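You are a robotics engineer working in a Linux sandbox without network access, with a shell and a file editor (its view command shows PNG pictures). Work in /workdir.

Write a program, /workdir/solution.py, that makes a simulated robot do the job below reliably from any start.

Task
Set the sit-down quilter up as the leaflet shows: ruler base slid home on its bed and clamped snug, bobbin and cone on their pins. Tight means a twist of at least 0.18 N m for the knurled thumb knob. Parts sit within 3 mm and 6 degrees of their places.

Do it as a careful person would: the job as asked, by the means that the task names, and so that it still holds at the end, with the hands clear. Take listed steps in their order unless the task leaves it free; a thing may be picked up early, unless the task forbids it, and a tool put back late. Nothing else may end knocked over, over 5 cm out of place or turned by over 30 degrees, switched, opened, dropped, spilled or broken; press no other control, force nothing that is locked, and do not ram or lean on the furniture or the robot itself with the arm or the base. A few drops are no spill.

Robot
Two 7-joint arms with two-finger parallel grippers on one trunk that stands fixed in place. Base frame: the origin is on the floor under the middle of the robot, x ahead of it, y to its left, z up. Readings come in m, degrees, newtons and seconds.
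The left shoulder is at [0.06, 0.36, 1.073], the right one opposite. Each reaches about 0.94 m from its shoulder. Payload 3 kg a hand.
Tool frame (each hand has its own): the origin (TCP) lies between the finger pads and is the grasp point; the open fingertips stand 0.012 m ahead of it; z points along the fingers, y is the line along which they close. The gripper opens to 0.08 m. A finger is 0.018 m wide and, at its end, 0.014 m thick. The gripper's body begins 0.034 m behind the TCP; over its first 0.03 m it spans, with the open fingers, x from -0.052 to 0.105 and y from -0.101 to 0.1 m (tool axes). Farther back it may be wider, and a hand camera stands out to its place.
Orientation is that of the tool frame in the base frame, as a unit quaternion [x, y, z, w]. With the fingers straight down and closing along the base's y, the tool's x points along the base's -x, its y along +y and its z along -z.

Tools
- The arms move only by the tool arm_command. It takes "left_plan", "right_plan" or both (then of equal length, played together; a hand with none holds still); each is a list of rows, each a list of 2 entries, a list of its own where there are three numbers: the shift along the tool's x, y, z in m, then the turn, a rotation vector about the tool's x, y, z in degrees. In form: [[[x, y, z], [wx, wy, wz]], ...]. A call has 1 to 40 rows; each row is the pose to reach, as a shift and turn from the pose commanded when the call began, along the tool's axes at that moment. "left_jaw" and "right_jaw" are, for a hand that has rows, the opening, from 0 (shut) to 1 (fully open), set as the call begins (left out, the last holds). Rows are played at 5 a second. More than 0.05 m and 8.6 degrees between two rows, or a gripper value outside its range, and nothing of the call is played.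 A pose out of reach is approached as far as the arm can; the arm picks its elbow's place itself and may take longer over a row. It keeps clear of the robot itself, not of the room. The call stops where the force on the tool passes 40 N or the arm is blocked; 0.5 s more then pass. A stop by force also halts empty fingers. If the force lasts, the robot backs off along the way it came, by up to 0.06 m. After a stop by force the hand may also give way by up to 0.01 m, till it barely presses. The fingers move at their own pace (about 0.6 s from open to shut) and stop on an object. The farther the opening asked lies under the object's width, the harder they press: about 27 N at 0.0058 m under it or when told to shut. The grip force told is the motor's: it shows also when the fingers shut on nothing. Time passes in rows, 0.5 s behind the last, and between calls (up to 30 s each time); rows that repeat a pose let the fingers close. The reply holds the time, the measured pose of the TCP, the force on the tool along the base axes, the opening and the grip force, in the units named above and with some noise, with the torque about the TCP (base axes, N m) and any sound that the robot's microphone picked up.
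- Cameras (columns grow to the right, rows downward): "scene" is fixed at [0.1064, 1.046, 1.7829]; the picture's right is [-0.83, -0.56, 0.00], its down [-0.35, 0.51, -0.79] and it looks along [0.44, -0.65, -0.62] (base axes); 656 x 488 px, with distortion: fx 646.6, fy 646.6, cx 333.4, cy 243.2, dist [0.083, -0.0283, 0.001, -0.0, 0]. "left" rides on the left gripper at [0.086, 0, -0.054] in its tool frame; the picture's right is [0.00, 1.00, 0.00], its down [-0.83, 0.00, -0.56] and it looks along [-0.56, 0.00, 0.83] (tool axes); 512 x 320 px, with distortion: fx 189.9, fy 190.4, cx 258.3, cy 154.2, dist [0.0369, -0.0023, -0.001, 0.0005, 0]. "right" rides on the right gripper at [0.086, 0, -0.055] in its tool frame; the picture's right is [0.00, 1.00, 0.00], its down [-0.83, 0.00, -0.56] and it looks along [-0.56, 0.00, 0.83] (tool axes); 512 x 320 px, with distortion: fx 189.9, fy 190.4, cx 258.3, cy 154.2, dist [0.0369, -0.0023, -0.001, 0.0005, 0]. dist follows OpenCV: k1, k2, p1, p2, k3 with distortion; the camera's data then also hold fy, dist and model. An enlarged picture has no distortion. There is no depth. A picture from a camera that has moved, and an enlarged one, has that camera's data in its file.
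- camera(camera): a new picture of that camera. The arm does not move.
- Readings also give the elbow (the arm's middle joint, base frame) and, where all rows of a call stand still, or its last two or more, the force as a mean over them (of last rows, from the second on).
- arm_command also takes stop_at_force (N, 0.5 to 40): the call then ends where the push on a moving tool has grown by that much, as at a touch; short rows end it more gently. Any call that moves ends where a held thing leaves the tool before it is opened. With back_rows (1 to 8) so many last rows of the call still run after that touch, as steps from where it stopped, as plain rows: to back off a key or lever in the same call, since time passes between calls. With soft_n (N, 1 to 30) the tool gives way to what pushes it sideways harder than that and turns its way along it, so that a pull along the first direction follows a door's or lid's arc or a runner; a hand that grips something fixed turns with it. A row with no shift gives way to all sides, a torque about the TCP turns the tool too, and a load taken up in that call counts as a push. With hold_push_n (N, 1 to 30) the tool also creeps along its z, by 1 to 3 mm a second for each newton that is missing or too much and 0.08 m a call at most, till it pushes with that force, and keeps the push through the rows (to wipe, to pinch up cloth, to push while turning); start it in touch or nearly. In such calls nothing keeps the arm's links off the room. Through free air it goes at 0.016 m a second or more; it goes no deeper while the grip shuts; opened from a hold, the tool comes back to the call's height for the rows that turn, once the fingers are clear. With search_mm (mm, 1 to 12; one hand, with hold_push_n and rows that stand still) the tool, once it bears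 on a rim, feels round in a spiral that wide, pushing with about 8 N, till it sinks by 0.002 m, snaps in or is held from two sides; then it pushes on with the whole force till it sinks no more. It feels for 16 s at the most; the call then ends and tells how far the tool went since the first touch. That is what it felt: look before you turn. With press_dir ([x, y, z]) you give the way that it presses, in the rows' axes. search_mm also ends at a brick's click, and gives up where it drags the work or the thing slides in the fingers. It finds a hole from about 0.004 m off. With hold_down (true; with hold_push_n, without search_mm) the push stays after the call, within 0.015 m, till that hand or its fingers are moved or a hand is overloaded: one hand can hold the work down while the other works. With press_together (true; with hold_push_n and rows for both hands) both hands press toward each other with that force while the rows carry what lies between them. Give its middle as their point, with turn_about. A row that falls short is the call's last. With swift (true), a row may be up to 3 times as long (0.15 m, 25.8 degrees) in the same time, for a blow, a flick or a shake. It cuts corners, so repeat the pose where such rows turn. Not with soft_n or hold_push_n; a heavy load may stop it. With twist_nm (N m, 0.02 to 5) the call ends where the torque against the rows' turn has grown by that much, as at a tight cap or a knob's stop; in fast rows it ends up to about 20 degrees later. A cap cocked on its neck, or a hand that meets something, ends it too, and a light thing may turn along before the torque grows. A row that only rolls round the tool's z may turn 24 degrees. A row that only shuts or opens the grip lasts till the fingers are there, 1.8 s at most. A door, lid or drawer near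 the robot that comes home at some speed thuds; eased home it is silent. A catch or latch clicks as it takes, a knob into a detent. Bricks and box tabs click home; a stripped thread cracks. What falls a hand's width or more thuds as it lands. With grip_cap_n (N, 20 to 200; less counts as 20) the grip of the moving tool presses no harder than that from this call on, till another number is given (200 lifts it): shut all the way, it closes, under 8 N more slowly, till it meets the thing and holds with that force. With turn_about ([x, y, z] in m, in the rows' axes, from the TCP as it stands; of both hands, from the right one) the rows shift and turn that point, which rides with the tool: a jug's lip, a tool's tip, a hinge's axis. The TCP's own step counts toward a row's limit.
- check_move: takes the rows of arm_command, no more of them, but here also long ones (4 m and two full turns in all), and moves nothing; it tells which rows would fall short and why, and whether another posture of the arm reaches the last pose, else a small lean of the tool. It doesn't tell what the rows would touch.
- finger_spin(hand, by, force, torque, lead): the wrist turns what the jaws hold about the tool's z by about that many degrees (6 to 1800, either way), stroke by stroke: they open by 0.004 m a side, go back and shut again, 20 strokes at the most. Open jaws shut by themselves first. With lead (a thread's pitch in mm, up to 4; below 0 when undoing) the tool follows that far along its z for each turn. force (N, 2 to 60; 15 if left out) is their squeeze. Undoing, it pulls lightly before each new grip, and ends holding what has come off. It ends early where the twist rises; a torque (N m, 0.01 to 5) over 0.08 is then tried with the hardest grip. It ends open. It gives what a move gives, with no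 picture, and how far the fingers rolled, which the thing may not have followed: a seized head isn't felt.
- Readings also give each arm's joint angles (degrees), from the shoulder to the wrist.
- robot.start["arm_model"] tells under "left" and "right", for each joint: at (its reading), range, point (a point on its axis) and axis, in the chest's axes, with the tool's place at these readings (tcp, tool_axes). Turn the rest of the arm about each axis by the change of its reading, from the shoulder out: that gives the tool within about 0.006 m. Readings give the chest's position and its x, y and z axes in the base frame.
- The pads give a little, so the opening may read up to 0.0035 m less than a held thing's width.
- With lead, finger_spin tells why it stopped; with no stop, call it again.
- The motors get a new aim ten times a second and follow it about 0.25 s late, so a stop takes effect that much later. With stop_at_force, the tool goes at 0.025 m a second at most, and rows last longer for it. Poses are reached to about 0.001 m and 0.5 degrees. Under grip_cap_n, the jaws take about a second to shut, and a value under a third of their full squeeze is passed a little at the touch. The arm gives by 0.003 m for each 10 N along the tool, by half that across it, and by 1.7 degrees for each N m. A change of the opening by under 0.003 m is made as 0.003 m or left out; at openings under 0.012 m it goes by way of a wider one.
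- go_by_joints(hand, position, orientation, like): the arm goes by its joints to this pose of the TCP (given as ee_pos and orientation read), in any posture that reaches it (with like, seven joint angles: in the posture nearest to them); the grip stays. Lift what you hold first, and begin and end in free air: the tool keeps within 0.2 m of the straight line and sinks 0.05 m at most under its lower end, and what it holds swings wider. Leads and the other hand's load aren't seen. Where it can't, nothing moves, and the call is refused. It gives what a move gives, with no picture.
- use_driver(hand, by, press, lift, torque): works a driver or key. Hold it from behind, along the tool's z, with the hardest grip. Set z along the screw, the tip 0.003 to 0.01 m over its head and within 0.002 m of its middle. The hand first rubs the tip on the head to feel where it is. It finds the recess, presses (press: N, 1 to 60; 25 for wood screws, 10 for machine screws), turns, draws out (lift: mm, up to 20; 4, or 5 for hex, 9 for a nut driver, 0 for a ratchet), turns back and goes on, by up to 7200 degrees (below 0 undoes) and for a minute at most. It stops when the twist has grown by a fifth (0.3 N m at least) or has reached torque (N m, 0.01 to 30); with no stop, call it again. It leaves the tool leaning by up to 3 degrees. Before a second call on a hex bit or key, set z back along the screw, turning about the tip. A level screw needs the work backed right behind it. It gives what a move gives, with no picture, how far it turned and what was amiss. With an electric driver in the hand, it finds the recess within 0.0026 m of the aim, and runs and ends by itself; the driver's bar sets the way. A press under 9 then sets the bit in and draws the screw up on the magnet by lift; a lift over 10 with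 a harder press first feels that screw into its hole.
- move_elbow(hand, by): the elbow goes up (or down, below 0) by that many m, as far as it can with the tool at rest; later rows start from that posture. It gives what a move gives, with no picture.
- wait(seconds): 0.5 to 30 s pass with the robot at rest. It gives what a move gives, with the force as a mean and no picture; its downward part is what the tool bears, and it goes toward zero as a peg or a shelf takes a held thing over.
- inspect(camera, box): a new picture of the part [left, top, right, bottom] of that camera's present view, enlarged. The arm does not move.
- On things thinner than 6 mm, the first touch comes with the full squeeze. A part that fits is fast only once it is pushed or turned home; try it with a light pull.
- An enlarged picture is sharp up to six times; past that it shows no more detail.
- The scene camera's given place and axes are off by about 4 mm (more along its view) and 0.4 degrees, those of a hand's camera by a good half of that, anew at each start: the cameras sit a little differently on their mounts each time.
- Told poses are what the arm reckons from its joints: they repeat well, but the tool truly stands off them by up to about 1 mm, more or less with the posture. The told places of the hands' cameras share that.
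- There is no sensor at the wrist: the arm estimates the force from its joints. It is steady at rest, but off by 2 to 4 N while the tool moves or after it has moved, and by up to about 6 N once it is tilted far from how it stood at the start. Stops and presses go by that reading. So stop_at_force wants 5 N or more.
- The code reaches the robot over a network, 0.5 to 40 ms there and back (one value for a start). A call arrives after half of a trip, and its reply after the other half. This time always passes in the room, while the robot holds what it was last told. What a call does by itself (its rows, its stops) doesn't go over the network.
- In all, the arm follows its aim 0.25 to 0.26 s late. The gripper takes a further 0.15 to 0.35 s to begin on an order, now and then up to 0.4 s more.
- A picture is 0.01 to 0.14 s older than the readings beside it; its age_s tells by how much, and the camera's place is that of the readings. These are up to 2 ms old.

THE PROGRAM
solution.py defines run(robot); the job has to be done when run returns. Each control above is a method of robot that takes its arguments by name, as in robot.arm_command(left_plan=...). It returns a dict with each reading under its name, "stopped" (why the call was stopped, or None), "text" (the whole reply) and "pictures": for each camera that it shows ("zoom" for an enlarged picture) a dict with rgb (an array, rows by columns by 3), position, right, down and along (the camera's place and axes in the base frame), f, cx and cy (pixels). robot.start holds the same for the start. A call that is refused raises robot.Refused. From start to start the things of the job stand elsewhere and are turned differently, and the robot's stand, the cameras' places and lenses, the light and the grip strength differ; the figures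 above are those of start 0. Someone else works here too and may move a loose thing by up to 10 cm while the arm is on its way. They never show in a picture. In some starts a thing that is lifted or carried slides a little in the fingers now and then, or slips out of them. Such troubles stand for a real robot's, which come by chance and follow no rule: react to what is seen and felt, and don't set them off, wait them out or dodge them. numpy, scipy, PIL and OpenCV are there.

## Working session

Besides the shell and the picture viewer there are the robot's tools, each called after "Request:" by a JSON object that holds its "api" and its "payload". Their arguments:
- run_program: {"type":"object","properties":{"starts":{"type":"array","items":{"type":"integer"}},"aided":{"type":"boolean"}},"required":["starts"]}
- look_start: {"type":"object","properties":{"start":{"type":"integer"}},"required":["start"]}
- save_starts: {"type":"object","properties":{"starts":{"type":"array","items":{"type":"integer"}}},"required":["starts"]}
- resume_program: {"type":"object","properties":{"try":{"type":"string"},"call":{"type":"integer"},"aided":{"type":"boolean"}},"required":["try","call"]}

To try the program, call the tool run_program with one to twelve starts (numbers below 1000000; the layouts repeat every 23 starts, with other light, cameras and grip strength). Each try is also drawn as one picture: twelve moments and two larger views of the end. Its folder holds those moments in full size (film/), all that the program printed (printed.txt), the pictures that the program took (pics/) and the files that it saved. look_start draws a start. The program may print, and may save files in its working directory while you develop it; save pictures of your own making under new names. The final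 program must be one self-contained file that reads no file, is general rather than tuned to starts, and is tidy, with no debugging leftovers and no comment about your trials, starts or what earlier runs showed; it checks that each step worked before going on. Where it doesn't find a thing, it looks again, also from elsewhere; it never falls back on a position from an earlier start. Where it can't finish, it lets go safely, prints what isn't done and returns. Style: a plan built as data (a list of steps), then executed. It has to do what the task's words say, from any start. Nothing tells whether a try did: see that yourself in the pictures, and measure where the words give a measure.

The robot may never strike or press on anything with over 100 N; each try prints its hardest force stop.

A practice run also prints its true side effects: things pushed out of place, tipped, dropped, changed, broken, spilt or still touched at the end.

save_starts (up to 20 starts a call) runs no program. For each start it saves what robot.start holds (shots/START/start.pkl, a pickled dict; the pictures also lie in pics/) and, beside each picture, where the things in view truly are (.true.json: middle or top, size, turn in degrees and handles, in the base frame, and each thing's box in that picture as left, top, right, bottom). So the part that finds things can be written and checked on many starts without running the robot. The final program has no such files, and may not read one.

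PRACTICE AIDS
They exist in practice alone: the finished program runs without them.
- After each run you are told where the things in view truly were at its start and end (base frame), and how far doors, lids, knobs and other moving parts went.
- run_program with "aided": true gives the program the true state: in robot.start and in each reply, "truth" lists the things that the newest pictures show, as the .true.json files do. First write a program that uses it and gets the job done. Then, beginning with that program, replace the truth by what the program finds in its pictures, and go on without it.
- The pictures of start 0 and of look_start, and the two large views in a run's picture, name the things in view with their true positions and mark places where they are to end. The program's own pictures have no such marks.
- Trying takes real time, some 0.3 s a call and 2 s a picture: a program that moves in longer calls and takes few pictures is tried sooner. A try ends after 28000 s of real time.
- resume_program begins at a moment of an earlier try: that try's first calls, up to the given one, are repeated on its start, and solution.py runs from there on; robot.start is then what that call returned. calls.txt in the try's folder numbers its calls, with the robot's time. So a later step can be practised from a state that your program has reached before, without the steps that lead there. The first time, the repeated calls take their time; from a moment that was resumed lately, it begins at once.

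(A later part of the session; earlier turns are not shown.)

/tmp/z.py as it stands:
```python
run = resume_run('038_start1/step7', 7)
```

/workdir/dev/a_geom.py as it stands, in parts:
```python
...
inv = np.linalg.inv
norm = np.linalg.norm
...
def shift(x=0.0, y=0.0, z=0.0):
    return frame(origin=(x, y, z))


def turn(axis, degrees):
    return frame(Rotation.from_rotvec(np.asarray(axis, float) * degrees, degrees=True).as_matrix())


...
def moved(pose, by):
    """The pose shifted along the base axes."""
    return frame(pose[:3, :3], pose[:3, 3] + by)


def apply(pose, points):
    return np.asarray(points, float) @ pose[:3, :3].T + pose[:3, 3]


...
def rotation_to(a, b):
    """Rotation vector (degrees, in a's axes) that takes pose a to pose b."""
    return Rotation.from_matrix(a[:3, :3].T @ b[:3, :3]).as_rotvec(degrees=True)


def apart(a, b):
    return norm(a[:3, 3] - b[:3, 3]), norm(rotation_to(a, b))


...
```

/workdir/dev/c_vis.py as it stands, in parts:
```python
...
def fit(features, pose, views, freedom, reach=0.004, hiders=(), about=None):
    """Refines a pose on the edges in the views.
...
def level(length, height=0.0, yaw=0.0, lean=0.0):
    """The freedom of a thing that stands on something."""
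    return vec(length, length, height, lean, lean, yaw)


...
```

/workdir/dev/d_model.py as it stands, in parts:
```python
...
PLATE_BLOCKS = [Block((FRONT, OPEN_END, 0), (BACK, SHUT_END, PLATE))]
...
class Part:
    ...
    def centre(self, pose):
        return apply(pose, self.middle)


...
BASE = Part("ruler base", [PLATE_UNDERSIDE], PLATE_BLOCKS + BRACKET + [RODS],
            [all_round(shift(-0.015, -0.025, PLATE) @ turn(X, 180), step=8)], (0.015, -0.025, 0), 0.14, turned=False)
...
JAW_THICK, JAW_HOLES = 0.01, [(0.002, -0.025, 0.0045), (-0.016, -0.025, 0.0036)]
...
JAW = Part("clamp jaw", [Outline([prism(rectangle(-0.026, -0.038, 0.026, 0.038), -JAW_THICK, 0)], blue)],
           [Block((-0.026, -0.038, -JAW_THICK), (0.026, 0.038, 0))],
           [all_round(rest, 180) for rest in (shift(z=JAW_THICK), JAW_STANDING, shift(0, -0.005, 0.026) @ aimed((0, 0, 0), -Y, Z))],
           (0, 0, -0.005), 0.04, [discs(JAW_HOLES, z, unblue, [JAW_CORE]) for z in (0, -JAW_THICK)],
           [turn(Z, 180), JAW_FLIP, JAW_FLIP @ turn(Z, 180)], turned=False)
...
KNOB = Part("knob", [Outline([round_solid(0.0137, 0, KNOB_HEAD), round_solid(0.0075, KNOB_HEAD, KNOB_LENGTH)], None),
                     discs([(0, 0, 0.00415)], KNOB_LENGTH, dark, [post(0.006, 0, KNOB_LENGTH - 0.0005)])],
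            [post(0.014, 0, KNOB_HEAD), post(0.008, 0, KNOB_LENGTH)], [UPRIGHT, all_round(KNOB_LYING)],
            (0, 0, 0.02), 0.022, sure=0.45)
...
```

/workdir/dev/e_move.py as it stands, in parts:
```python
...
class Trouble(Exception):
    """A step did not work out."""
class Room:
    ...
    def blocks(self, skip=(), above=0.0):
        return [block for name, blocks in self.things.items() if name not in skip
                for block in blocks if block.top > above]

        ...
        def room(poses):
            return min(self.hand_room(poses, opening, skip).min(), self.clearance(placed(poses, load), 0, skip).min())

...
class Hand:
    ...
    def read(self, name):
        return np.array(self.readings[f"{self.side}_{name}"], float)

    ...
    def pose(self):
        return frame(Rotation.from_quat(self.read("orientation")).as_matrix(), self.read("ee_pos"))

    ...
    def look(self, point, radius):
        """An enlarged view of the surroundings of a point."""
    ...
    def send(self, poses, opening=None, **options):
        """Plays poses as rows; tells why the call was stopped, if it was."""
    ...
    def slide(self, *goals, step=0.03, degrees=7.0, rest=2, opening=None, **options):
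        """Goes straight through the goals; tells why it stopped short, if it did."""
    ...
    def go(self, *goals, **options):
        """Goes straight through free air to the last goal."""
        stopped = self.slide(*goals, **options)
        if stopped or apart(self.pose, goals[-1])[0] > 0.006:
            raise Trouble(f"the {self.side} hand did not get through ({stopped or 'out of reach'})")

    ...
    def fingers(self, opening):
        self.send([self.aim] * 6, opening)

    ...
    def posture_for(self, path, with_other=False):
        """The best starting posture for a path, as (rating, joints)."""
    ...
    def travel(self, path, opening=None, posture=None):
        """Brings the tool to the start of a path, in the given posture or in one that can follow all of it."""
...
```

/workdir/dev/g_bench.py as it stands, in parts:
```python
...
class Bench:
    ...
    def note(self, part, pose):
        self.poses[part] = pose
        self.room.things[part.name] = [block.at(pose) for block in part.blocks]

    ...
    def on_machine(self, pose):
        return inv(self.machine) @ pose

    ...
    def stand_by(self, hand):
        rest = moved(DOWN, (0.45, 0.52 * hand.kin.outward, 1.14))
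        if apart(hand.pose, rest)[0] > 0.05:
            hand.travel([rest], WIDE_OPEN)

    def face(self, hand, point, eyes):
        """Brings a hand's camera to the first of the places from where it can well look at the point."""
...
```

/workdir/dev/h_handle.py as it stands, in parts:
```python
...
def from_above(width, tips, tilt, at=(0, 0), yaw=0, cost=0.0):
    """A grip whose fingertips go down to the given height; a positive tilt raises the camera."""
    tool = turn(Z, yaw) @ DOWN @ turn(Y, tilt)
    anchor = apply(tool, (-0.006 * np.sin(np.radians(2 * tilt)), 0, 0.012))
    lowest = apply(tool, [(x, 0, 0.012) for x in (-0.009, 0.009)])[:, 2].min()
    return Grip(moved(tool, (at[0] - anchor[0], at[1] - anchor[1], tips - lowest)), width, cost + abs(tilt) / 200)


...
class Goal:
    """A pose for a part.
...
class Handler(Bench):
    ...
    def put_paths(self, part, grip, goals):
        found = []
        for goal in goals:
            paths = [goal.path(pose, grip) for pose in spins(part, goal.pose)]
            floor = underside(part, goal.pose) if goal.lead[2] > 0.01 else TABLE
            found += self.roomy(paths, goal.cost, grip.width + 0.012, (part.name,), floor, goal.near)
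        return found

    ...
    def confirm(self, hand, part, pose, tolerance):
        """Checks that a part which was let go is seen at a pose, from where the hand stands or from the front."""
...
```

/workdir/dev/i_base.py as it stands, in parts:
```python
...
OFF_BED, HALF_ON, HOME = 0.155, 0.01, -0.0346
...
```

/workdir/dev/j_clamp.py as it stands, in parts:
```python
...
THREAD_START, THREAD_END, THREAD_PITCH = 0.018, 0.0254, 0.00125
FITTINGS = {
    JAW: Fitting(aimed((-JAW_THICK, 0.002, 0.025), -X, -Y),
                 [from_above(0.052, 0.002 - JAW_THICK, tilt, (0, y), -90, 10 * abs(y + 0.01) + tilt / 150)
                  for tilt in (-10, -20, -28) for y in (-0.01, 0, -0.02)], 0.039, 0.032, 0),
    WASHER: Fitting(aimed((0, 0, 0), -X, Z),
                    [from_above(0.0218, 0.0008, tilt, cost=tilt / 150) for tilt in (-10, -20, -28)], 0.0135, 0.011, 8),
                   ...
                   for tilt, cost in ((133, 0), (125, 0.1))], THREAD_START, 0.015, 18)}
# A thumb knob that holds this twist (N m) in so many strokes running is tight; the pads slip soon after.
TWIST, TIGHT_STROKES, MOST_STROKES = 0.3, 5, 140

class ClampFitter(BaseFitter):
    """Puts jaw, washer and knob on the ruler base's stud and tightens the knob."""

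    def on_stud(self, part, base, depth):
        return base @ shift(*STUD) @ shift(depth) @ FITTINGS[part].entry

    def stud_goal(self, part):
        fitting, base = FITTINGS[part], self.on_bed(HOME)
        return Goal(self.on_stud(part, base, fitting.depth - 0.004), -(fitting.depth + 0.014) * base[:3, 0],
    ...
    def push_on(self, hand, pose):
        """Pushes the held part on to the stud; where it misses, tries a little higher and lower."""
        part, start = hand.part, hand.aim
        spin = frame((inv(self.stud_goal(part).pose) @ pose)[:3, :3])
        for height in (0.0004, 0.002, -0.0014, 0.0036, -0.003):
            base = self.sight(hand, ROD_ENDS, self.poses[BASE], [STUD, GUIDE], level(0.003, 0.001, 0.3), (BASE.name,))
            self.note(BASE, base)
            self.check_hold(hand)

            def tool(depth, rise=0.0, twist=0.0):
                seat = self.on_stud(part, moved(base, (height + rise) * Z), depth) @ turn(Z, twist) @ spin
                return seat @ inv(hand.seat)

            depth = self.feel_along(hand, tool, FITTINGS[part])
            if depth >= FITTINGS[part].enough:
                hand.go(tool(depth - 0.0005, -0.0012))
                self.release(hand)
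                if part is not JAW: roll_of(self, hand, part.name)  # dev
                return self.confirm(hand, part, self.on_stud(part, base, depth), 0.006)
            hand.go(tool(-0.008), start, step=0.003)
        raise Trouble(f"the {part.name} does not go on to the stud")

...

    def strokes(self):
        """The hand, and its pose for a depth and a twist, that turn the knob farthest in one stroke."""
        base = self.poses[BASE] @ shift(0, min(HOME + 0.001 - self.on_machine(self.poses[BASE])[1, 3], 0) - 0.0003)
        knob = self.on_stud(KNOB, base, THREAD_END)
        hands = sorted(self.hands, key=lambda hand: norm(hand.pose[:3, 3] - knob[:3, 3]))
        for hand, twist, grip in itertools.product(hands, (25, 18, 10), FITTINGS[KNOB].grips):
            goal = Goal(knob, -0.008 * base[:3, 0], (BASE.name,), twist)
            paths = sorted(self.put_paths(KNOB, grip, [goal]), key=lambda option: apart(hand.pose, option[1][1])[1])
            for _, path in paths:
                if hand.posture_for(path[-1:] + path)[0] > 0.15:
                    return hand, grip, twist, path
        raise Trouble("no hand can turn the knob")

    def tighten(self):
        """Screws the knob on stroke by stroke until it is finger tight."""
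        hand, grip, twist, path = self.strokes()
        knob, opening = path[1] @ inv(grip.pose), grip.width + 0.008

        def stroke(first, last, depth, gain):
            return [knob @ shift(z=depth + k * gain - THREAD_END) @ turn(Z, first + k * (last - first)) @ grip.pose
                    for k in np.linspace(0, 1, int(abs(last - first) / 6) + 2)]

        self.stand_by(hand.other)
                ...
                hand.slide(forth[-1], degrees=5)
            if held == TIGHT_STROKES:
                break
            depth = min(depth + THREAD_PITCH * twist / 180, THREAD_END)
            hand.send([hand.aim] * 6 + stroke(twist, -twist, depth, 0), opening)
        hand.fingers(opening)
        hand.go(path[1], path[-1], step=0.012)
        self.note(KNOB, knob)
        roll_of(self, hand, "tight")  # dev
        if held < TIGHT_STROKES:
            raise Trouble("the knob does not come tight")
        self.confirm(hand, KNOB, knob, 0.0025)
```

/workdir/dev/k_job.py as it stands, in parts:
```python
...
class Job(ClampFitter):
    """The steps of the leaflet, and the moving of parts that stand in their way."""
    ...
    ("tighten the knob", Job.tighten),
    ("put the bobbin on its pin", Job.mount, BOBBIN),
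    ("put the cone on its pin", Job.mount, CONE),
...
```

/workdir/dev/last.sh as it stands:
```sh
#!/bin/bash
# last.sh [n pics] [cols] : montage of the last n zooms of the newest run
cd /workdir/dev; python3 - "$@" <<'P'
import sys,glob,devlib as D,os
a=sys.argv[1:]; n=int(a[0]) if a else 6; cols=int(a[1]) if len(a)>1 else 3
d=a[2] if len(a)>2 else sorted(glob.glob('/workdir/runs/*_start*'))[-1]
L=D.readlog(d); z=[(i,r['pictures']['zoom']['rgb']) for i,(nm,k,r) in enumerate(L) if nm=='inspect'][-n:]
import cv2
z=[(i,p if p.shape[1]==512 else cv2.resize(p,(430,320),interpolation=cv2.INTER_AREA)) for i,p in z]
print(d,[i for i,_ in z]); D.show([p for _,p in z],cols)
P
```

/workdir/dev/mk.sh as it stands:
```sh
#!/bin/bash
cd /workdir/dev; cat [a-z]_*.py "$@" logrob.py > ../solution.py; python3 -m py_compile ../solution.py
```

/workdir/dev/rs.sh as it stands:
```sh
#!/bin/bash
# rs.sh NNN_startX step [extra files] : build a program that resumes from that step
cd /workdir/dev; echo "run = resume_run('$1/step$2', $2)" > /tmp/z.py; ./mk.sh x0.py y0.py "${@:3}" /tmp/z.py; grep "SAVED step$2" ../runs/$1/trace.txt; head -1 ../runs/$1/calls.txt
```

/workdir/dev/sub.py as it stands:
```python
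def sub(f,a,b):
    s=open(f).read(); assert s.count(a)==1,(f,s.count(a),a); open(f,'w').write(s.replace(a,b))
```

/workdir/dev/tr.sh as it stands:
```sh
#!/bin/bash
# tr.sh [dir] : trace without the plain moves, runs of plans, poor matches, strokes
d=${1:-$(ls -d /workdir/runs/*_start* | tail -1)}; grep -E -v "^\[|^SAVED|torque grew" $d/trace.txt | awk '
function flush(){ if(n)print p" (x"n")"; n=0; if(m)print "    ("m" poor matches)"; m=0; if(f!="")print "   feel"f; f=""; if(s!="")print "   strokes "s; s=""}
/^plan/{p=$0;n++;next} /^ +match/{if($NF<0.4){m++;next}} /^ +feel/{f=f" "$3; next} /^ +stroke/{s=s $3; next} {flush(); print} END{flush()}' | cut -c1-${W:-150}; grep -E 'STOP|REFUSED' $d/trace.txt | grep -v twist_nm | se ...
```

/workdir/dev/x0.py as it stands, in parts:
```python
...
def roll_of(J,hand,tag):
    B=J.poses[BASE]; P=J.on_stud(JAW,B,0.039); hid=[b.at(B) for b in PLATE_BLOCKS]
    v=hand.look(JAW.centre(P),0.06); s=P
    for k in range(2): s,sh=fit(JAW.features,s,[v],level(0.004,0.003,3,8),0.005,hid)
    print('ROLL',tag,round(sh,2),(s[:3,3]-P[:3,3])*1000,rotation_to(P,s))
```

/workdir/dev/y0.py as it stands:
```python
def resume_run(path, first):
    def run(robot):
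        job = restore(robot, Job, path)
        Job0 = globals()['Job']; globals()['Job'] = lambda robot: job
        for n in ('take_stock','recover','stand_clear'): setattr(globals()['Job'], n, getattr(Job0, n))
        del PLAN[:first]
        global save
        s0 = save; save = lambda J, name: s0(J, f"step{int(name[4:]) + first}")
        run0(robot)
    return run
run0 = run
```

```bash
cd /workdir/dev; cat sub.py; cat >> j_clamp.py <<'E'

    def sight_jaw(self):
        """Looks at the clamp from the front; gives the jaw's pose and how far it leans."""
        upright = self.on_stud(JAW, self.poses[BASE], JAW_DEPTH)
        point = JAW.centre(upright)
        eyes = [point + self.machine[:3, :3] @ (-0.17, y, z) for z in (0.02, 0.05, 0.08) for y in (0, 0.05, -0.05)]
        hiders = [block.at(self.poses[BASE]) for block in PLATE_BLOCKS] + self.room.things[KNOB.name]
        for hand in sorted(self.hands, key=lambda hand: norm(hand.pose[:3, 3] - point)):
            self.stand_by(hand.other)
            if self.face(hand, point, eyes):
                view, seen = hand.look(point, 0.055), upright
                for _ in range(2):
                    seen, share = fit(JAW.features, seen, [view], level(0.004, 0.003, 3, 8), 0.005, hiders)
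                print("  jaw", round(share, 2), (seen[:3, 3] - upright[:3, 3]) * 1000, rotation_to(upright, seen))  # dev
                if share > 0.5:
                    return seen, rotation_to(upright, seen)[2]
        raise Trouble("the clamp jaw is not seen on its rods")

    def square_jaw(self):
        """Where the turning knob has rolled the jaw on its rods, sets it straight between the fingers."""
        seen, lean = self.sight_jaw()
        for _ in range(3):
            if abs(lean) < 2.5:
                return
            upright = self.on_stud(JAW, self.poses[BASE], JAW_DEPTH)
            rods = np.mean(JAW_HOLES, 0) * (1, 1, 0)
            at = moved(upright, (apply(seen, rods) - apply(upright, rods)) * Y - 0.0005 * Y) @ SQUARING_GRIP.pose
            path = [at @ shift(z=-0.05), at]
            hand = max(self.hands, key=lambda hand: hand.posture_for(path)[0] - norm(hand.pose[:3, 3] - at[:3, 3]))
            self.stand_by(hand.other)
            hand.travel(path, SQUARING_GRIP.opening)
            hand.go(at, step=0.008, stop_at_force=8)
            hand.fingers(0)
            hand.fingers(SQUARING_GRIP.opening)
            hand.go(path[0], step=0.012)
            self.sight_jaw()  # dev
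            self.tighten()
            seen, lean = self.sight_jaw()
        if abs(lean) > 5:
            raise Trouble("the clamp jaw leans")
E
python3 - <<'E'
from sub import sub
sub('j_clamp.py','''# A thumb knob that holds''','''JAW_DEPTH = 0.041
SQUARING_GRIP = from_above(0.058, 0.0045 - JAW_THICK, -24, (0, 0.014), -90)
# A thumb knob that holds''')
sub('j_clamp.py','''        roll_of(self, hand, "tight")  # dev
''','')
sub('j_clamp.py','''                if part is not JAW: roll_of(self, hand, part.name)  # dev
''','')
sub('j_clamp.py','self.confirm(hand, KNOB, knob, 0.0025)','self.confirm(hand, KNOB, knob, 0.004)')
sub('k_job.py','''    ("put the bobbin on''','''    ("set the clamp jaw straight", Job.square_jaw),
    ("put the bobbin on''')
E
W=200 ./tr.sh ../runs/038_start4 | sed -n '/STEP put the knob/,/STEP put the cone/p'; grep SAVED ../runs/038_start4/trace.txt
```

```text
def sub(f,a,b):
    s=open(f).read(); assert s.count(a)==1,(f,s.count(a),a); open(f,'w').write(s.replace(a,b))
STEP put the knob on the stud
plan knob left 0.57 1 8 [[0.24, 0.64, -0.73], [0.68, -0.0, -0.73]] (x1)
  close knob 0.88 0.77 [-0.0007 -0.0069  0.0006]
  close knob 0.77 0.78 [ 0.0002  0.0003 -0.0002]
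  hold knob 0.60 [ 0.1 -0.2  0. ] [ 0.1  0.  -0.1] 0.77 [-0.3 -0.3  1.4] [ 0.2  0.4 -0.2]
  hold knob 0.66 [-0.   0.1 -0.1] [-0.  0.  0.] 0.73 [ 0.4 -0.2 -0.2] [ 0.2  2.8 -0.1]
  sight 2 0.78 [-0.6 -0.2  0.1] [0.   0.   0.06]
  hold knob 0.61 [-0.1  0.1 -0.2] [-0.  0.  0.] 0.69 [ 0.3 -0.2 -0.4] [ 0.2  2.  -0.1]
   feel 0.1 0.6 0.4 0.7 0.5 0.4 0.1 0.4 0.5 3.3
ROLL knob 0.57 [-1.704  -2.2135  0.2038] [-0.9891  0.2095 -4.7054]
  confirm knob 0.8 0.73 [-2.   0.2  2.1] [-0.5 -4.1  0.1]
STEP tighten the knob
   strokes 000000100000000000000000000000000000000000012345
ROLL tight 0.0 [0. 0. 0.] [0. 0. 0.]
  confirm knob 0.69 0.77 [-2.1  0.3  1.7] [-0.8  3.7 -0.1]
  confirm knob 0.62 0.98 [-2.8 -0.8  0.2] [-0.5  0.3  0. ]
TROUBLE the knob is not seen in its place
   strokes 12345
ROLL tight 0.0 [0. 0. 0.] [0. 0. 0.]
  confirm knob 0.61 0.81 [-1.7  0.6  1.5] [0.4 3.3 0. ]
STEP put the bobbin on its pin
plan bobbin right 0.14 1 8 [[0.0, -0.01, -1.0], [0.0, 0.0, -1.0]] (x1)
  close bobbin 0.99 1.0 [-0.0004 -0.0005 -0.0001]
  close bobbin 0.8 1.0 [-0.0003 -0.0004 -0.0007]
  hold bobbin 0.64 [-0.  -0.1  0. ] [ 0.  0. -0.] 1.00 [-0.1 -0.1 -0.1] [ 0.1  1.4 -0. ]
  hold bobbin 0.91 [-0.1  0.  -0.1] [0. 0. 0.] 0.96 [ 1.2  0.  -0.6] [-0.  -1.3  0. ]
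  sight 2 0.89 [1.2 0.3 1.5] [0. 0. 0.]
  hold bobbin 0.91 [-0.  -0.1 -0. ] [ 0. -0. -0.] 0.90 [ 0.  -0.1 -0.1] [ 0.1 -0.  -0. ]
       ["stopped in row 13 (right hand): the force on the tool changed by as much as was asked; the commanded pose now lies on the row's line, as far along as the tool got"]
   lowered [-0.4678 -0.1662 -0.4609]
  confirm bobbin 0.87 1.0 [0.7 0.5 0.1] [ 0.1 -0.6  0.1]
STEP put the cone on its pin
SAVED step0 at call 0
SAVED step1 at call 12
SAVED step2 at call 124
SAVED step3 at call 196
SAVED step4 at call 214
SAVED step5 at call 287
SAVED step6 at call 347
SAVED step7 at call 396
SAVED step8 at call 587
SAVED step9 at call 632
SAVED step10 at call 665
```

```bash
cd /workdir/dev; echo 'del PLAN[9:]; TRIES=1' > z2.py; ./rs.sh 038_start4 8 z2.py; sed -n '585,590p' ../runs/038_start4/calls.txt | cut -c1-150
```

```text
SAVED step8 at call 587
1 2.2 s arm_command
585 1087.3 s arm_command
586 1087.3 s inspect
587 1087.4 s inspect
588 1090.6 s go_by_joints
589 1092.8 s go_by_joints
590 1094.2 s go_by_joints
```

Request:
{"api": "resume_program", "payload": {"try": "038_start4", "call": 587, "aided": true}}

```text
start 4: the program ran to its end; ended at 1412 s after 167 calls; force stops 0; side effects: none; picture: runs/041_start4/film.png
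truly, at the start (base frame, m): slotted ruler base middle [0.697, 0.375, 0.783], turned 75.0 degrees; clamp jaw middle [0.685, 0.118, 0.761], turned -96.0 degrees; thrust washer middle [0.678, 0.051, 0.758], turned -96.0 degrees; brass bobbin middle [0.734, 0.205, 0.745], turned -132.0 degrees; quilting thread cone middle [0.584, -0.389, 0.79], turned 124.0 degrees; knurled thumb knob middle [0.673, -0.001, 0.772], turned -96.0 degrees
truly, at the end (base frame, m): slotted ruler base middle [0.792, 0.049, 0.842], turned -90.0 degrees; clamp jaw middle [0.734, 0.018, 0.836], turned -90.0 degrees; thrust washer middle [0.726, 0.018, 0.811], turned 90.0 degrees; brass bobbin middle [0.56, -0.011, 0.745], turned -133.0 degrees; quilting thread cone middle [0.584, -0.389, 0.79], turned 124.0 degrees; knurled thumb knob middle [0.699, 0.018, 0.812], turned -90.0 degrees; small ribbed board middle [0.68, 0.063, 0.75], turned -96.0 degrees; black plug middle [0.608, -0.558, 0.747], turned 90.0 degrees; black plug middle [0.608, -0.642, 0.747], turned 90.0 degrees; leaflet middle [1.006, 0.265, 0.873], turned -99.0 degrees
cpu 16 The quilter is set up.
```

```bash
cd /workdir/dev; W=200 ./tr.sh; grep -E "^\[" ../runs/041_start4/trace.txt | sed -n '1,14p' | cut -c1-200; ./last.sh 9 3
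```

```text
STEP set the clamp jaw straight
  jaw 0.89 [ 2.8791 -0.7767  0.7504] [-0.3828  0.0338 -5.023 ]
  jaw 0.84 [3.5719 3.8574 0.795 ] [-0.4702 -0.372  -3.7337]
   strokes 12345
  confirm knob 0.63 0.83 [-2.1  0.4  1.2] [-0.9  2.8 -0.1]
  jaw 0.89 [ 2.7308 -0.5006  0.7171] [-0.5042 -0.3695 -3.8173]
  jaw 0.8 [3.6475 2.7352 0.7929] [-0.7059 -0.5877 -3.2788]
   strokes 12345
  confirm knob 0.69 0.84 [-1.9  0.2  1.2] [-0.8  2.8 -0.1]
  jaw 0.9 [ 2.7774 -0.5649  0.535 ] [-0.5589 -0.4858 -3.4144]
  jaw 0.86 [4.1696 2.8536 0.7578] [-0.6112 -0.5165 -2.8384]
   strokes 12345
  confirm knob 0.68 0.84 [-1.8  0.2  1.7] [-0.5  4.5  0.2]
  jaw 0.85 [ 2.5489 -0.3835  0.5581] [-0.5947 -0.3352 -3.112 ]
The quilter is set up.
[1] go_ l0 t1090 [0.661,0.02,0.9246] F[0.4,-0.3,-0.7] M[0.21,-0.06,-0.02] g0.0366/0.1 q[18,28,12,110,-86,23,-76]  
[2] go_ l0 t1091 [0.6642,0.0077,0.9078] F[1.4,-0.7,1.1] M[0.22,0.12,0.01] g0.0366/0.1 q[27,31,8,106,-81,35,-39]  
[3] go_ l0 t1093 [0.6565,-0.0041,0.8971] F[1.6,-0.7,-0.6] M[0.36,-0.05,0.02] g0.0366/0.1 q[36,34,3,102,-75,47,-1]  
[4] go_ l0 t1094 [0.6377,-0.0168,0.8949] F[1.5,0.0,-0.7] M[0.19,0.04,0.01] g0.0366/0.1 q[48,38,-5,98,-68,58,36]  
[5] go_ l0 t1096 [0.6073,-0.0315,0.9017] F[1.5,-1.1,-0.9] M[0.24,-0.01,0.15] g0.0366/0.0 q[58,41,-10,94,-62,70,73]  
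[6] go_ l0 t1097 [0.6673,-0.032,0.8723] F[0.7,-2.2,0.0] M[0.21,0.03,0.1] g0.0366/0.1 q[53,51,-11,82,-61,68,69]  
[7] arm l3 t1099 [0.6676,-0.0316,0.8722] F[1.45,-2.2,0.04] M[0.19,0.14,0.09] g0.0795/0.1 q[53,51,-11,82,-61,68,69] {'left_jaw': 1.0} 
[9] go_ l0 t1102 [0.6813,-0.0368,0.9071] F[0.5,-0.7,-1.3] M[0.22,-0.17,-0.12] g0.0795/0.1 q[60,45,-21,94,-82,54,40]  
[10] go_ l0 t1103 [0.6631,-0.0247,0.9167] F[0.2,-1.0,-0.2] M[0.13,-0.23,0.02] g0.0795/0.0 q[69,40,-33,105,-101,39,11]  
[11] go_ l0 t1104 [0.6176,0.022,0.9015] F[1.1,-1.2,1.3] M[0.0,0.02,0.09] g0.0795/0.1 q[72,32,-38,118,-122,28,-20]  
[12] go_ l0 t1106 [0.6769,0.021,0.8713] F[-0.4,-0.2,-0.6] M[-0.06,-0.2,-0.13] g0.0795/0.1 q[64,43,-36,105,-123,23,-17]  
[13] arm l3 t1107 [0.6778,0.0217,0.8713] F[-0.35,-0.49,-0.83] M[-0.06,-0.25,-0.11] g0.0687/0.1 q[64,43,-36,105,-123,23,-17] {'left_jaw': 0.863} 
[14] arm l9 t1110 [0.7232,0.0213,0.8511] F[-0.13,-1.53,-0.05] M[0.15,-0.15,-0.03] g0.0687/0.1 q[58,50,-34,94,-122,20,-18] {'stop_at_force': 8} 
[15] arm l6 t1112 [0.7229,0.0208,0.8516] F[-0.4,-2.29,2.08] M[0.51,-0.05,-0.18] g0.0522/37.9 q[58,50,-34,94,-122,20,-18] {'left_jaw': 0.0} 
/workdir/runs/041_start4 [23, 53, 61, 76, 106, 114, 129, 159, 167]
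```

View /workdir/dev/pics/a.png

```text
The path /workdir/dev/pics/a.png does not exist. Please provide a valid path.
```

```bash
cd /workdir/dev; grep -n "def show" -A12 devlib.py; ls /workdir/pics/a.png; grep -E "^\[" ../runs/041_start4/trace.txt | sed -n '14,20p' | cut -c1-200;
```

```text
/workdir/pics/a.png
[15] arm l6 t1112 [0.7229,0.0208,0.8516] F[-0.4,-2.29,2.08] M[0.51,-0.05,-0.18] g0.0522/37.9 q[58,50,-34,94,-122,20,-18] {'left_jaw': 0.0} 
[16] arm l6 t1114 [0.7228,0.021,0.8507] F[0.73,-1.34,1.26] M[0.15,-0.03,-0.1] g0.069/0.1 q[58,50,-34,94,-122,20,-17] {'left_jaw': 0.863} 
[17] arm l7 t1116 [0.6777,0.0217,0.8711] F[1.24,-0.98,-0.71] M[0.33,-0.07,0.01] g0.069/0.0 q[64,43,-36,105,-123,23,-16]  
[18] go_ l0 t1118 [0.6176,0.0213,0.9019] F[0.2,-0.4,-0.7] M[0.12,-0.21,-0.11] g0.069/0.0 q[71,31,-37,118,-122,28,-20]  
[19] go_ l0 t1120 [0.6658,-0.0127,0.922] F[1.0,-0.3,-0.5] M[0.06,0.09,-0.05] g0.069/0.0 q[69,39,-34,106,-98,40,9]  
[20] go_ l0 t1121 [0.6834,-0.0249,0.9135] F[0.8,-0.8,0.2] M[-0.03,0.19,0.09] g0.069/0.1 q[68,47,-31,95,-73,50,37]  
[21] go_ l0 t1122 [0.6674,-0.0322,0.8715] F[1.1,-0.5,-1.2] M[0.31,-0.17,0.01] g0.069/0.1 q[64,54,-26,83,-50,61,66]  
```

View /workdir/pics/a.png

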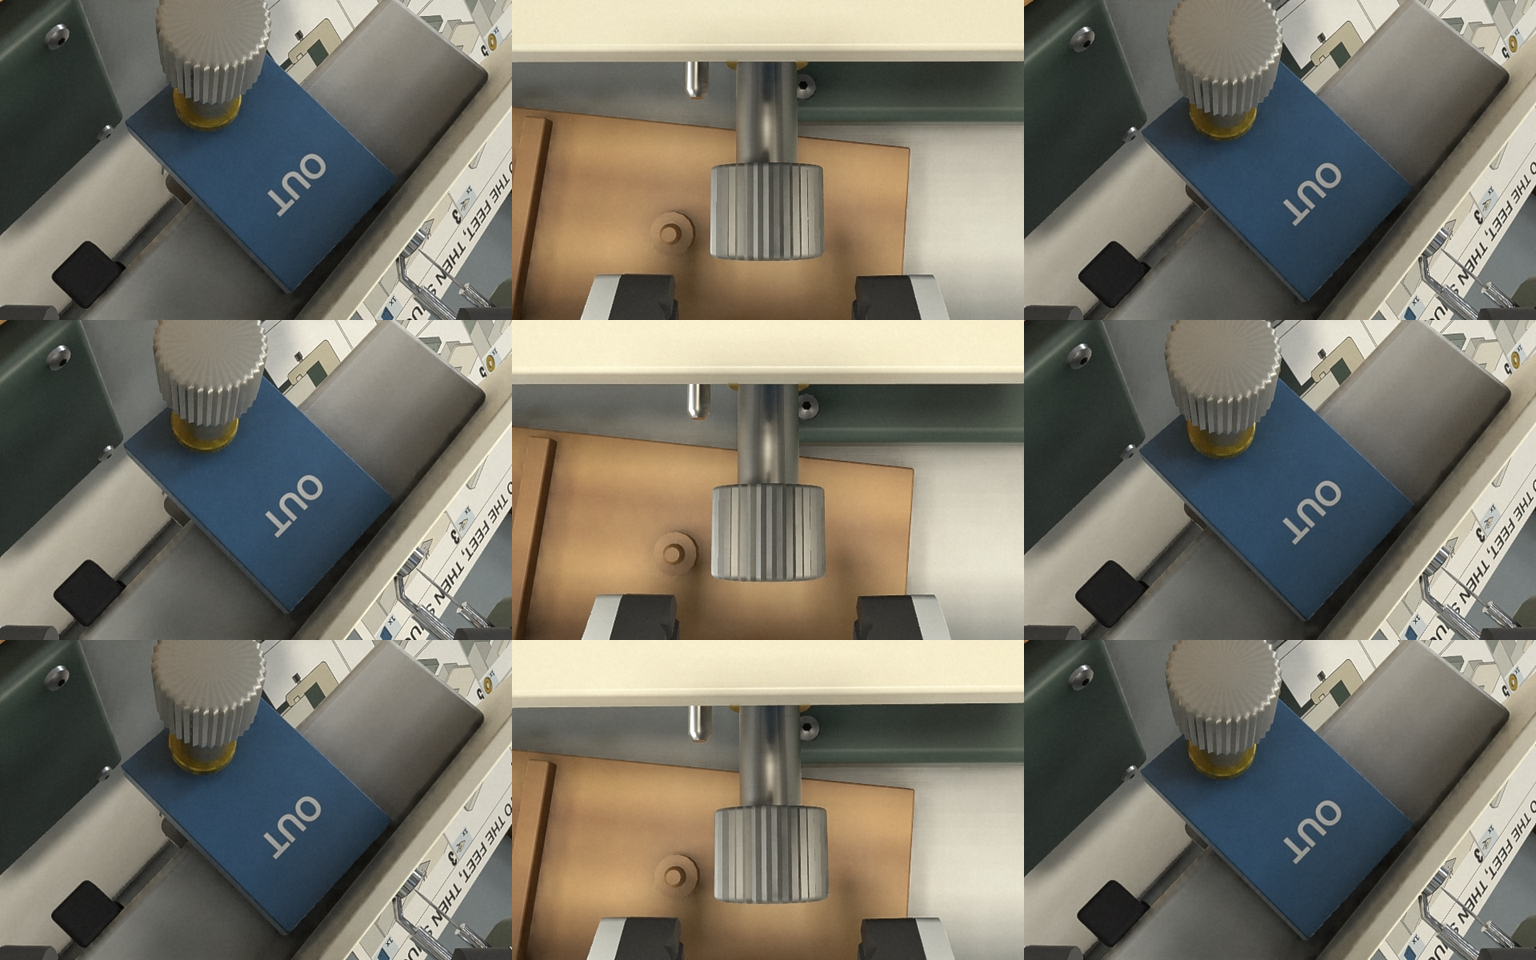

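```bash
cd /workdir/dev; python3 - <<'E'
from sub import sub
sub('j_clamp.py','''    def tighten(self):
''','''    def loosen(self):
        """Undoes the knob by two strokes."""
        hand, grip, twist, path = self.strokes()
        knob = path[1] @ inv(grip.pose)
        first, last = (knob @ turn(Z, k * twist) @ grip.pose for k in (1, -1))
        self.stand_by(hand.other)
        hand.travel(path[-1:] + path, grip.opening)
        hand.go(path[1], step=0.008, stop_at_force=15)
        for _ in range(2):
            hand.slide(*[knob @ turn(Z, k * twist) @ grip.pose for k in np.linspace(-1, 1, 9)[4 * (not _):]])
            hand.fingers(0)
            for k in np.linspace(1, -1, 9): hand.slide(knob @ turn(Z, k * twist) @ grip.pose); print("   undo", hand.read("wrist_torque"))
            hand.fingers(grip.width + 0.008)
        hand.go(path[1], path[-1], step=0.012)

    def tighten(self):
''')
sub('j_clamp.py','''            upright = self.on_stud(JAW, self.poses[BASE], JAW_DEPTH)
            rods =''','''            self.loosen()
            seen, _ = self.sight_jaw()  # dev
            upright = self.on_stud(JAW, self.poses[BASE], JAW_DEPTH)
            rods =''')
sub('j_clamp.py','''            rods = np.mean(JAW_HOLES, 0) * (1, 1, 0)
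            at = moved(upright, (apply(seen, rods) - apply(upright, rods)) * Y - 0.0005 * Y) @ SQUARING_GRIP.pose
''','''            at = self.on_stud(JAW, self.base_at_home(), JAW_DEPTH) @ SQUARING_GRIP.pose
''')
sub('j_clamp.py','''            upright = self.on_stud(JAW, self.poses[BASE], JAW_DEPTH)
            at =''','''            at =''')
sub('j_clamp.py','''    def strokes(self):
        """The hand, and its pose for a depth and a twist, that turn the knob farthest in one stroke."""
        base = self.poses[BASE] @ shift(0, min(HOME + 0.001 - self.on_machine(self.poses[BASE])[1, 3], 0) - 0.0003)
''','''    def base_at_home(self):
        """The base's pose, shifted so that a hand that works on the clamp keeps it home."""
        return self.poses[BASE] @ shift(0, min(HOME + 0.001 - self.on_machine(self.poses[BASE])[1, 3], 0) - 0.0003)

    def strokes(self):
        """The hand, and its pose for a depth and a twist, that turn the knob farthest in one stroke."""
        base = self.base_at_home()
''')
E
./rs.sh 038_start4 8 z2.py
```

```text
SAVED step8 at call 587
1 2.2 s arm_command
```

Request:
{"api": "resume_program", "payload": {"try": "038_start4", "call": 587, "aided": true}}

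```text
start 4: the program ran to its end; ended at 1266 s after 102 calls; force stops 0; side effects: none; picture: runs/042_start4/film.png
truly, at the start (base frame, m): slotted ruler base middle [0.697, 0.375, 0.783], turned 75.0 degrees; clamp jaw middle [0.685, 0.118, 0.761], turned -96.0 degrees; thrust washer middle [0.678, 0.051, 0.758], turned -96.0 degrees; brass bobbin middle [0.734, 0.205, 0.745], turned -132.0 degrees; quilting thread cone middle [0.584, -0.389, 0.79], turned 124.0 degrees; knurled thumb knob middle [0.673, -0.001, 0.772], turned -96.0 degrees
truly, at the end (base frame, m): slotted ruler base middle [0.792, 0.049, 0.842], turned -90.0 degrees; clamp jaw middle [0.734, 0.02, 0.836], turned -90.0 degrees; thrust washer middle [0.727, 0.019, 0.811], turned 90.0 degrees; brass bobbin middle [0.56, -0.011, 0.745], turned -133.0 degrees; quilting thread cone middle [0.584, -0.389, 0.79], turned 124.0 degrees; knurled thumb knob middle [0.7, 0.019, 0.812], turned -90.0 degrees; small ribbed board middle [0.68, 0.063, 0.75], turned -96.0 degrees; black plug middle [0.608, -0.558, 0.747], turned 90.0 degrees; black plug middle [0.608, -0.642, 0.747], turned 90.0 degrees; leaflet middle [1.006, 0.265, 0.873], turned -99.0 degrees
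cpu 8 The quilter is set up.
```

```bash
cd /workdir/dev; W=200 ./tr.sh | awk '/undo/{u=u" "$3$4; gsub(/[\[\]]/,"",u); next} {if(u)print "undo",u; u=""; print}' | cut -c1-260
```

```text
STEP set the clamp jaw straight
  jaw 0.81 [ 2.5221 -0.9556  0.7844] [-0.995  -0.6051 -4.8916]
undo  0.150.04 0.28-0.18 0.54-0.11 0.43-0.06 0.3-0.23 0.25-0.14 0.6-0.33 0.33-0.32 0.23-0.25 0.09-0.07 0.25-0.07 0.150.12 0.13-0.13 0.010.02 0.03-0.17 0.09-0.25 0.05-0.13 0.03-0.16
  jaw 0.81 [ 2.5794 -1.532   0.8324] [-0.4044 -0.0983 -5.7398]
  jaw 0.89 [4.6693 2.8415 1.1019] [-1.7314  0.1328  0.0978]
   strokes 12345
  confirm knob 0.77 0.83 [-2.   0.6  1.4] [0.5 2.7 0.1]
  jaw 0.88 [4.5862 2.4549 0.9514] [-1.5709  0.0592 -0.0345]
The quilter is set up.
```

```bash
cd /workdir/dev; grep -A14 -E "stroke 0" ../runs/042_start4/trace.txt | cut -c1-230; grep -B3 -E "stroke 0" ../runs/042_start4/trace.txt | cut -c1-330
```

```text
   stroke 0 1 18.0 [ 1.8 -0.5 -0.7] [ 0.06 -0.05 -0.19] 38.9
[75] arm l3 t1208 [0.6817,0.0164,0.8157] F[1.26,0.22,-0.45] M[0.1,0.01,-0.22] g0.0267/39.1 q[16,47,23,97,-93,52,-88]  
[76] arm l16 t1212 [0.681,0.0181,0.8151] F[0.4,0.3,0.4] M[0.09,-0.04,-0.11] g0.0366/0.0 q[-4,51,32,98,-139,17,-28] {'left_jaw': 0.45} 
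[77] arm l6 t1214 [0.6815,0.0197,0.8151] F[0.73,0.24,1.61] M[0.13,0.06,-0.11] g0.0267/38.8 q[-4,51,32,98,-139,17,-28] {'left_jaw': 0.0} 
[78] arm l9 t1215 [0.6816,0.0191,0.8148] F[1.8,0.8,2.2] M[0.05,0.31,-0.1] g0.0267/39.2 q[-1,49,28,98,-133,16,-33] {'twist_nm': 0.3} STOP stopped in row 2 (left hand): the torque grew by the amount asked; the commanded pose is now 
       ['stopped in row 2 (left hand): the torque grew by the amount asked; the commanded pose is now the measured one']
   stroke 1 2 18.2 [1.8 0.8 2.2] [ 0.05  0.31 -0.1 ] 39.2
[79] arm l12 t1218 [0.6818,0.0163,0.8163] F[-1.21,-0.57,0.68] M[-0.13,0.25,0.09] g0.0267/39.1 q[20,46,18,97,-90,48,-88]  
[80] arm l16 t1223 [0.6818,0.0198,0.8155] F[0.6,0.3,-0.6] M[0.0,-0.16,-0.1] g0.0357/0.0 q[-2,50,30,97,-139,16,-26] {'left_jaw': 0.45} 
[81] arm l6 t1225 [0.6809,0.0191,0.8151] F[0.23,0.75,-0.16] M[0.16,-0.3,-0.05] g0.0267/38.7 q[-2,50,30,98,-139,16,-26] {'left_jaw': 0.0} 
[82] arm l9 t1226 [0.6809,0.0189,0.8149] F[1.2,-0.1,0.1] M[0.12,-0.27,0.14] g0.0267/39.1 q[0,49,28,98,-136,16,-28] {'twist_nm': 0.3} STOP stopped in row 2 (left hand): the torque grew by the amount asked; the commanded pose is now
       ['stopped in row 2 (left hand): the torque grew by the amount asked; the commanded pose is now the measured one']
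   stroke 2 3 18.3 [ 1.2 -0.1  0.1] [ 0.12 -0.27  0.14] 39.1
[83] arm l12 t1229 [0.6813,0.0166,0.8156] F[-3.01,2.3,0.23] M[-0.05,-0.04,-0.07] g0.0267/38.8 q[22,45,15,97,-89,47,-88]  
[84] arm l16 t1234 [0.6817,0.0192,0.8159] F[1.1,-0.7,0.6] M[0.08,-0.03,-0.05] g0.0357/0.1 q[1,49,27,97,-141,14,-22] {'left_jaw': 0.45} 
[73] arm l6 t1204 [0.6816,0.0199,0.8156] F[0.83,-0.32,0.19] M[0.08,-0.2,0.16] g0.0267/39.1 q[-6,51,34,98,-138,18,-30] {'left_jaw': 0.0} 
[74] arm l9 t1207 [0.6817,0.0164,0.8157] F[1.8,-0.5,-0.7] M[0.06,-0.05,-0.19] g0.0267/38.9 q[16,47,23,97,-93,52,-88] {'twist_nm': 0.3} STOP stopped in row 9 (left hand): the torque grew by the amount asked; the commanded pose is now the measured one
       ['stopped in row 9 (left hand): the torque grew by the amount asked; the commanded pose is now the measured one']
   stroke 0 1 18.0 [ 1.8 -0.5 -0.7] [ 0.06 -0.05 -0.19] 38.9
```

```bash
cd /workdir/dev; python3 - <<'E'
s=open('j_clamp.py').read()
i=s.index('    def base_at_home(self):')
s=s[:i]+'''    def base_at_home(self):
        """The base's pose, shifted so that a hand that works on the clamp keeps it home."""
        return self.poses[BASE] @ shift(0, min(HOME + 0.001 - self.on_machine(self.poses[BASE])[1, 3], 0) - 0.0003)

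    def reach_for_knob(self):
        """Brings up the hand that turns the knob farthest in one stroke; gives it, its grip, that twist and its path."""
        base = self.base_at_home()
        knob = self.on_stud(KNOB, base, THREAD_END)
        hands = sorted(self.hands, key=lambda hand: norm(hand.pose[:3, 3] - knob[:3, 3]))
        for hand, twist, grip in itertools.product(hands, (25, 18, 10), FITTINGS[KNOB].grips):
            goal = Goal(knob, -0.008 * base[:3, 0], (BASE.name,), twist)
            paths = sorted(self.put_paths(KNOB, grip, [goal]), key=lambda option: apart(hand.pose, option[1][1])[1])
            for _, path in paths:
                if hand.posture_for(path[-1:] + path)[0] > 0.15:
                    self.stand_by(hand.other)
                    hand.travel(path[-1:] + path, grip.opening)
                    return hand, grip, twist, path
        raise Trouble("no hand can turn the knob")

    def tighten(self, depth=THREAD_START):
        """Screws the knob on stroke by stroke until it is finger tight."""
        hand, grip, twist, path = self.reach_for_knob()
        knob, opening, held = path[1] @ inv(grip.pose), grip.width + 0.008, 0
        hand.go(*stroke(knob, grip, 0, -twist, depth), step=0.008, stop_at_force=15)
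        for _ in range(MOST_STROKES):
            hand.aim = moved(hand.aim, 0.3 * (hand.pose[:3, 3] - hand.aim[:3, 3]))
            forth = stroke(knob, grip, -twist, twist, depth, 0.0006)
            hand.send(forth[:1] * 6, 0)
            if abs(hand.gap - grip.width) > 0.004:
                break
            felt = hand.send(forth[1:], twist_nm=TWIST)
            held = held + 1 if felt else 0
            print("   stroke", _, held, round(depth * 1000, 1), hand.read("force"), hand.read("wrist_torque"), hand.read("grasp_force"))  # dev
            if felt:
                hand.slide(forth[-1], degrees=5)
            if held == TIGHT_STROKES:
                break
            depth = min(depth + THREAD_PITCH * twist / 180, THREAD_END)
            hand.send([hand.aim] * 6 + stroke(knob, grip, twist, -twist, depth), opening)
        hand.fingers(opening)
        hand.go(path[1], path[-1], step=0.012)
        self.note(KNOB, knob)
        if held < TIGHT_STROKES:
            raise Trouble("the knob does not come tight")
        self.confirm(hand, KNOB, knob, 0.004)

    def ease_knob(self):
        """Undoes the knob by about a quarter turn."""
        hand, grip, twist, path = self.reach_for_knob()
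        back = stroke(path[1] @ inv(grip.pose), grip, twist, -twist, THREAD_END)
        hand.go(path[1], back[0], step=0.008, stop_at_force=15)
        for _ in range(50 // twist):
            hand.send(back[:1] * 6 + back, 0)
            hand.send(back[-1:] * 6 + back[::-1], grip.width + 0.008)
        hand.go(path[1], path[-1], step=0.012)

    def jaw_lean(self):
        """Looks at the clamp from the front and tells by how many degrees the jaw leans."""
        upright = self.on_stud(JAW, self.poses[BASE], JAW_DEPTH)
        point = JAW.centre(upright)
        eyes = [point + self.machine[:3, :3] @ (-0.17, y, z) for z in (0.02, 0.05, 0.08) for y in (0, 0.05, -0.05)]
        hiders = [block.at(self.poses[part]) for part in (BASE, KNOB) for block in part.blocks[:2]]
        for hand in sorted(self.hands, key=lambda hand: norm(hand.pose[:3, 3] - point)):
            self.stand_by(hand.other)
            if self.face(hand, point, eyes):
                view, seen = hand.look(point, 0.055), upright
                for _ in range(2):
                    seen, share = fit(JAW.features, seen, [view], level(0.004, 0.003, 3, 8), 0.005, hiders)
                print("  jaw", round(share, 2), (seen[:3, 3] - upright[:3, 3]) * 1000, rotation_to(upright, seen))  # dev
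                if share > 0.5:
                    return abs(rotation_to(upright, seen)[2])
        raise Trouble("the clamp jaw is not seen on its rods")

    def square_jaw(self):
        """Where the turning knob has rolled the jaw on its rods, eases the knob and pinches the jaw straight."""
        for tolerance in (2.5, 2.5, 3.5, 5):
            if self.jaw_lean() < tolerance:
                return
            self.ease_knob()
            at = self.on_stud(JAW, self.base_at_home(), JAW_DEPTH) @ SQUARING_GRIP.pose
            path = [at @ shift(z=-0.05), at]
            hand = max(self.hands, key=lambda hand: hand.posture_for(path)[0] - norm(hand.pose[:3, 3] - at[:3, 3]))
            self.stand_by(hand.other)
            hand.travel(path, SQUARING_GRIP.opening)
            if not hand.slide(at, step=0.008, stop_at_force=8):
                hand.fingers(0)
                hand.fingers(SQUARING_GRIP.opening)
            hand.go(path[0], step=0.012)
            self.tighten(THREAD_END)
        raise Trouble("the clamp jaw leans")
'''
s=s.replace('''class ClampFitter(BaseFitter):''','''def stroke(knob, grip, first, last, depth, gain=0.0):
    """Tool poses that turn the knob from one angle to another at a depth on the stud, going deeper by gain."""
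    return [knob @ shift(z=depth + k * gain - THREAD_END) @ turn(Z, first + k * (last - first)) @ grip.pose
            for k in np.linspace(0, 1, int(abs(last - first) / 6) + 2)]


class ClampFitter(BaseFitter):''')
open('j_clamp.py','w').write(s)
E
sed -n 1,200p t44.py
```

```text
src=open('/workdir/dev/sim.py').read().split("if __name__")[0]; exec(src)
for key in sys.argv[1:]:
  R,J=make(key); print('layout',key)
  P=J.poses[BOBBIN]
  for t in (-60,-45,-30,-15,0,15,30,45,60,70):
        g=from_above(0.025,0.0012,t)
        A=range(0,360,15)
        poses=[P@turn(Z,a)@g.pose for a in A]
        rooms=J.room.hand_room(poses,0.033,(BOBBIN.name,),TABLE)
        print('%3d H'%t,' '.join('%3d'%max(-99,r*1000) for r in rooms))
        for h in J.hands:
            row=[]
            for p in poses:
                q=h.kin.solutions(p,4)
                row.append('%3d'%(1000*h.arm_room(q,False).max()) if len(q) else '  .')
            if set(row)!={'  .'}: print('    '+h.side[0],' '.join(row))
```

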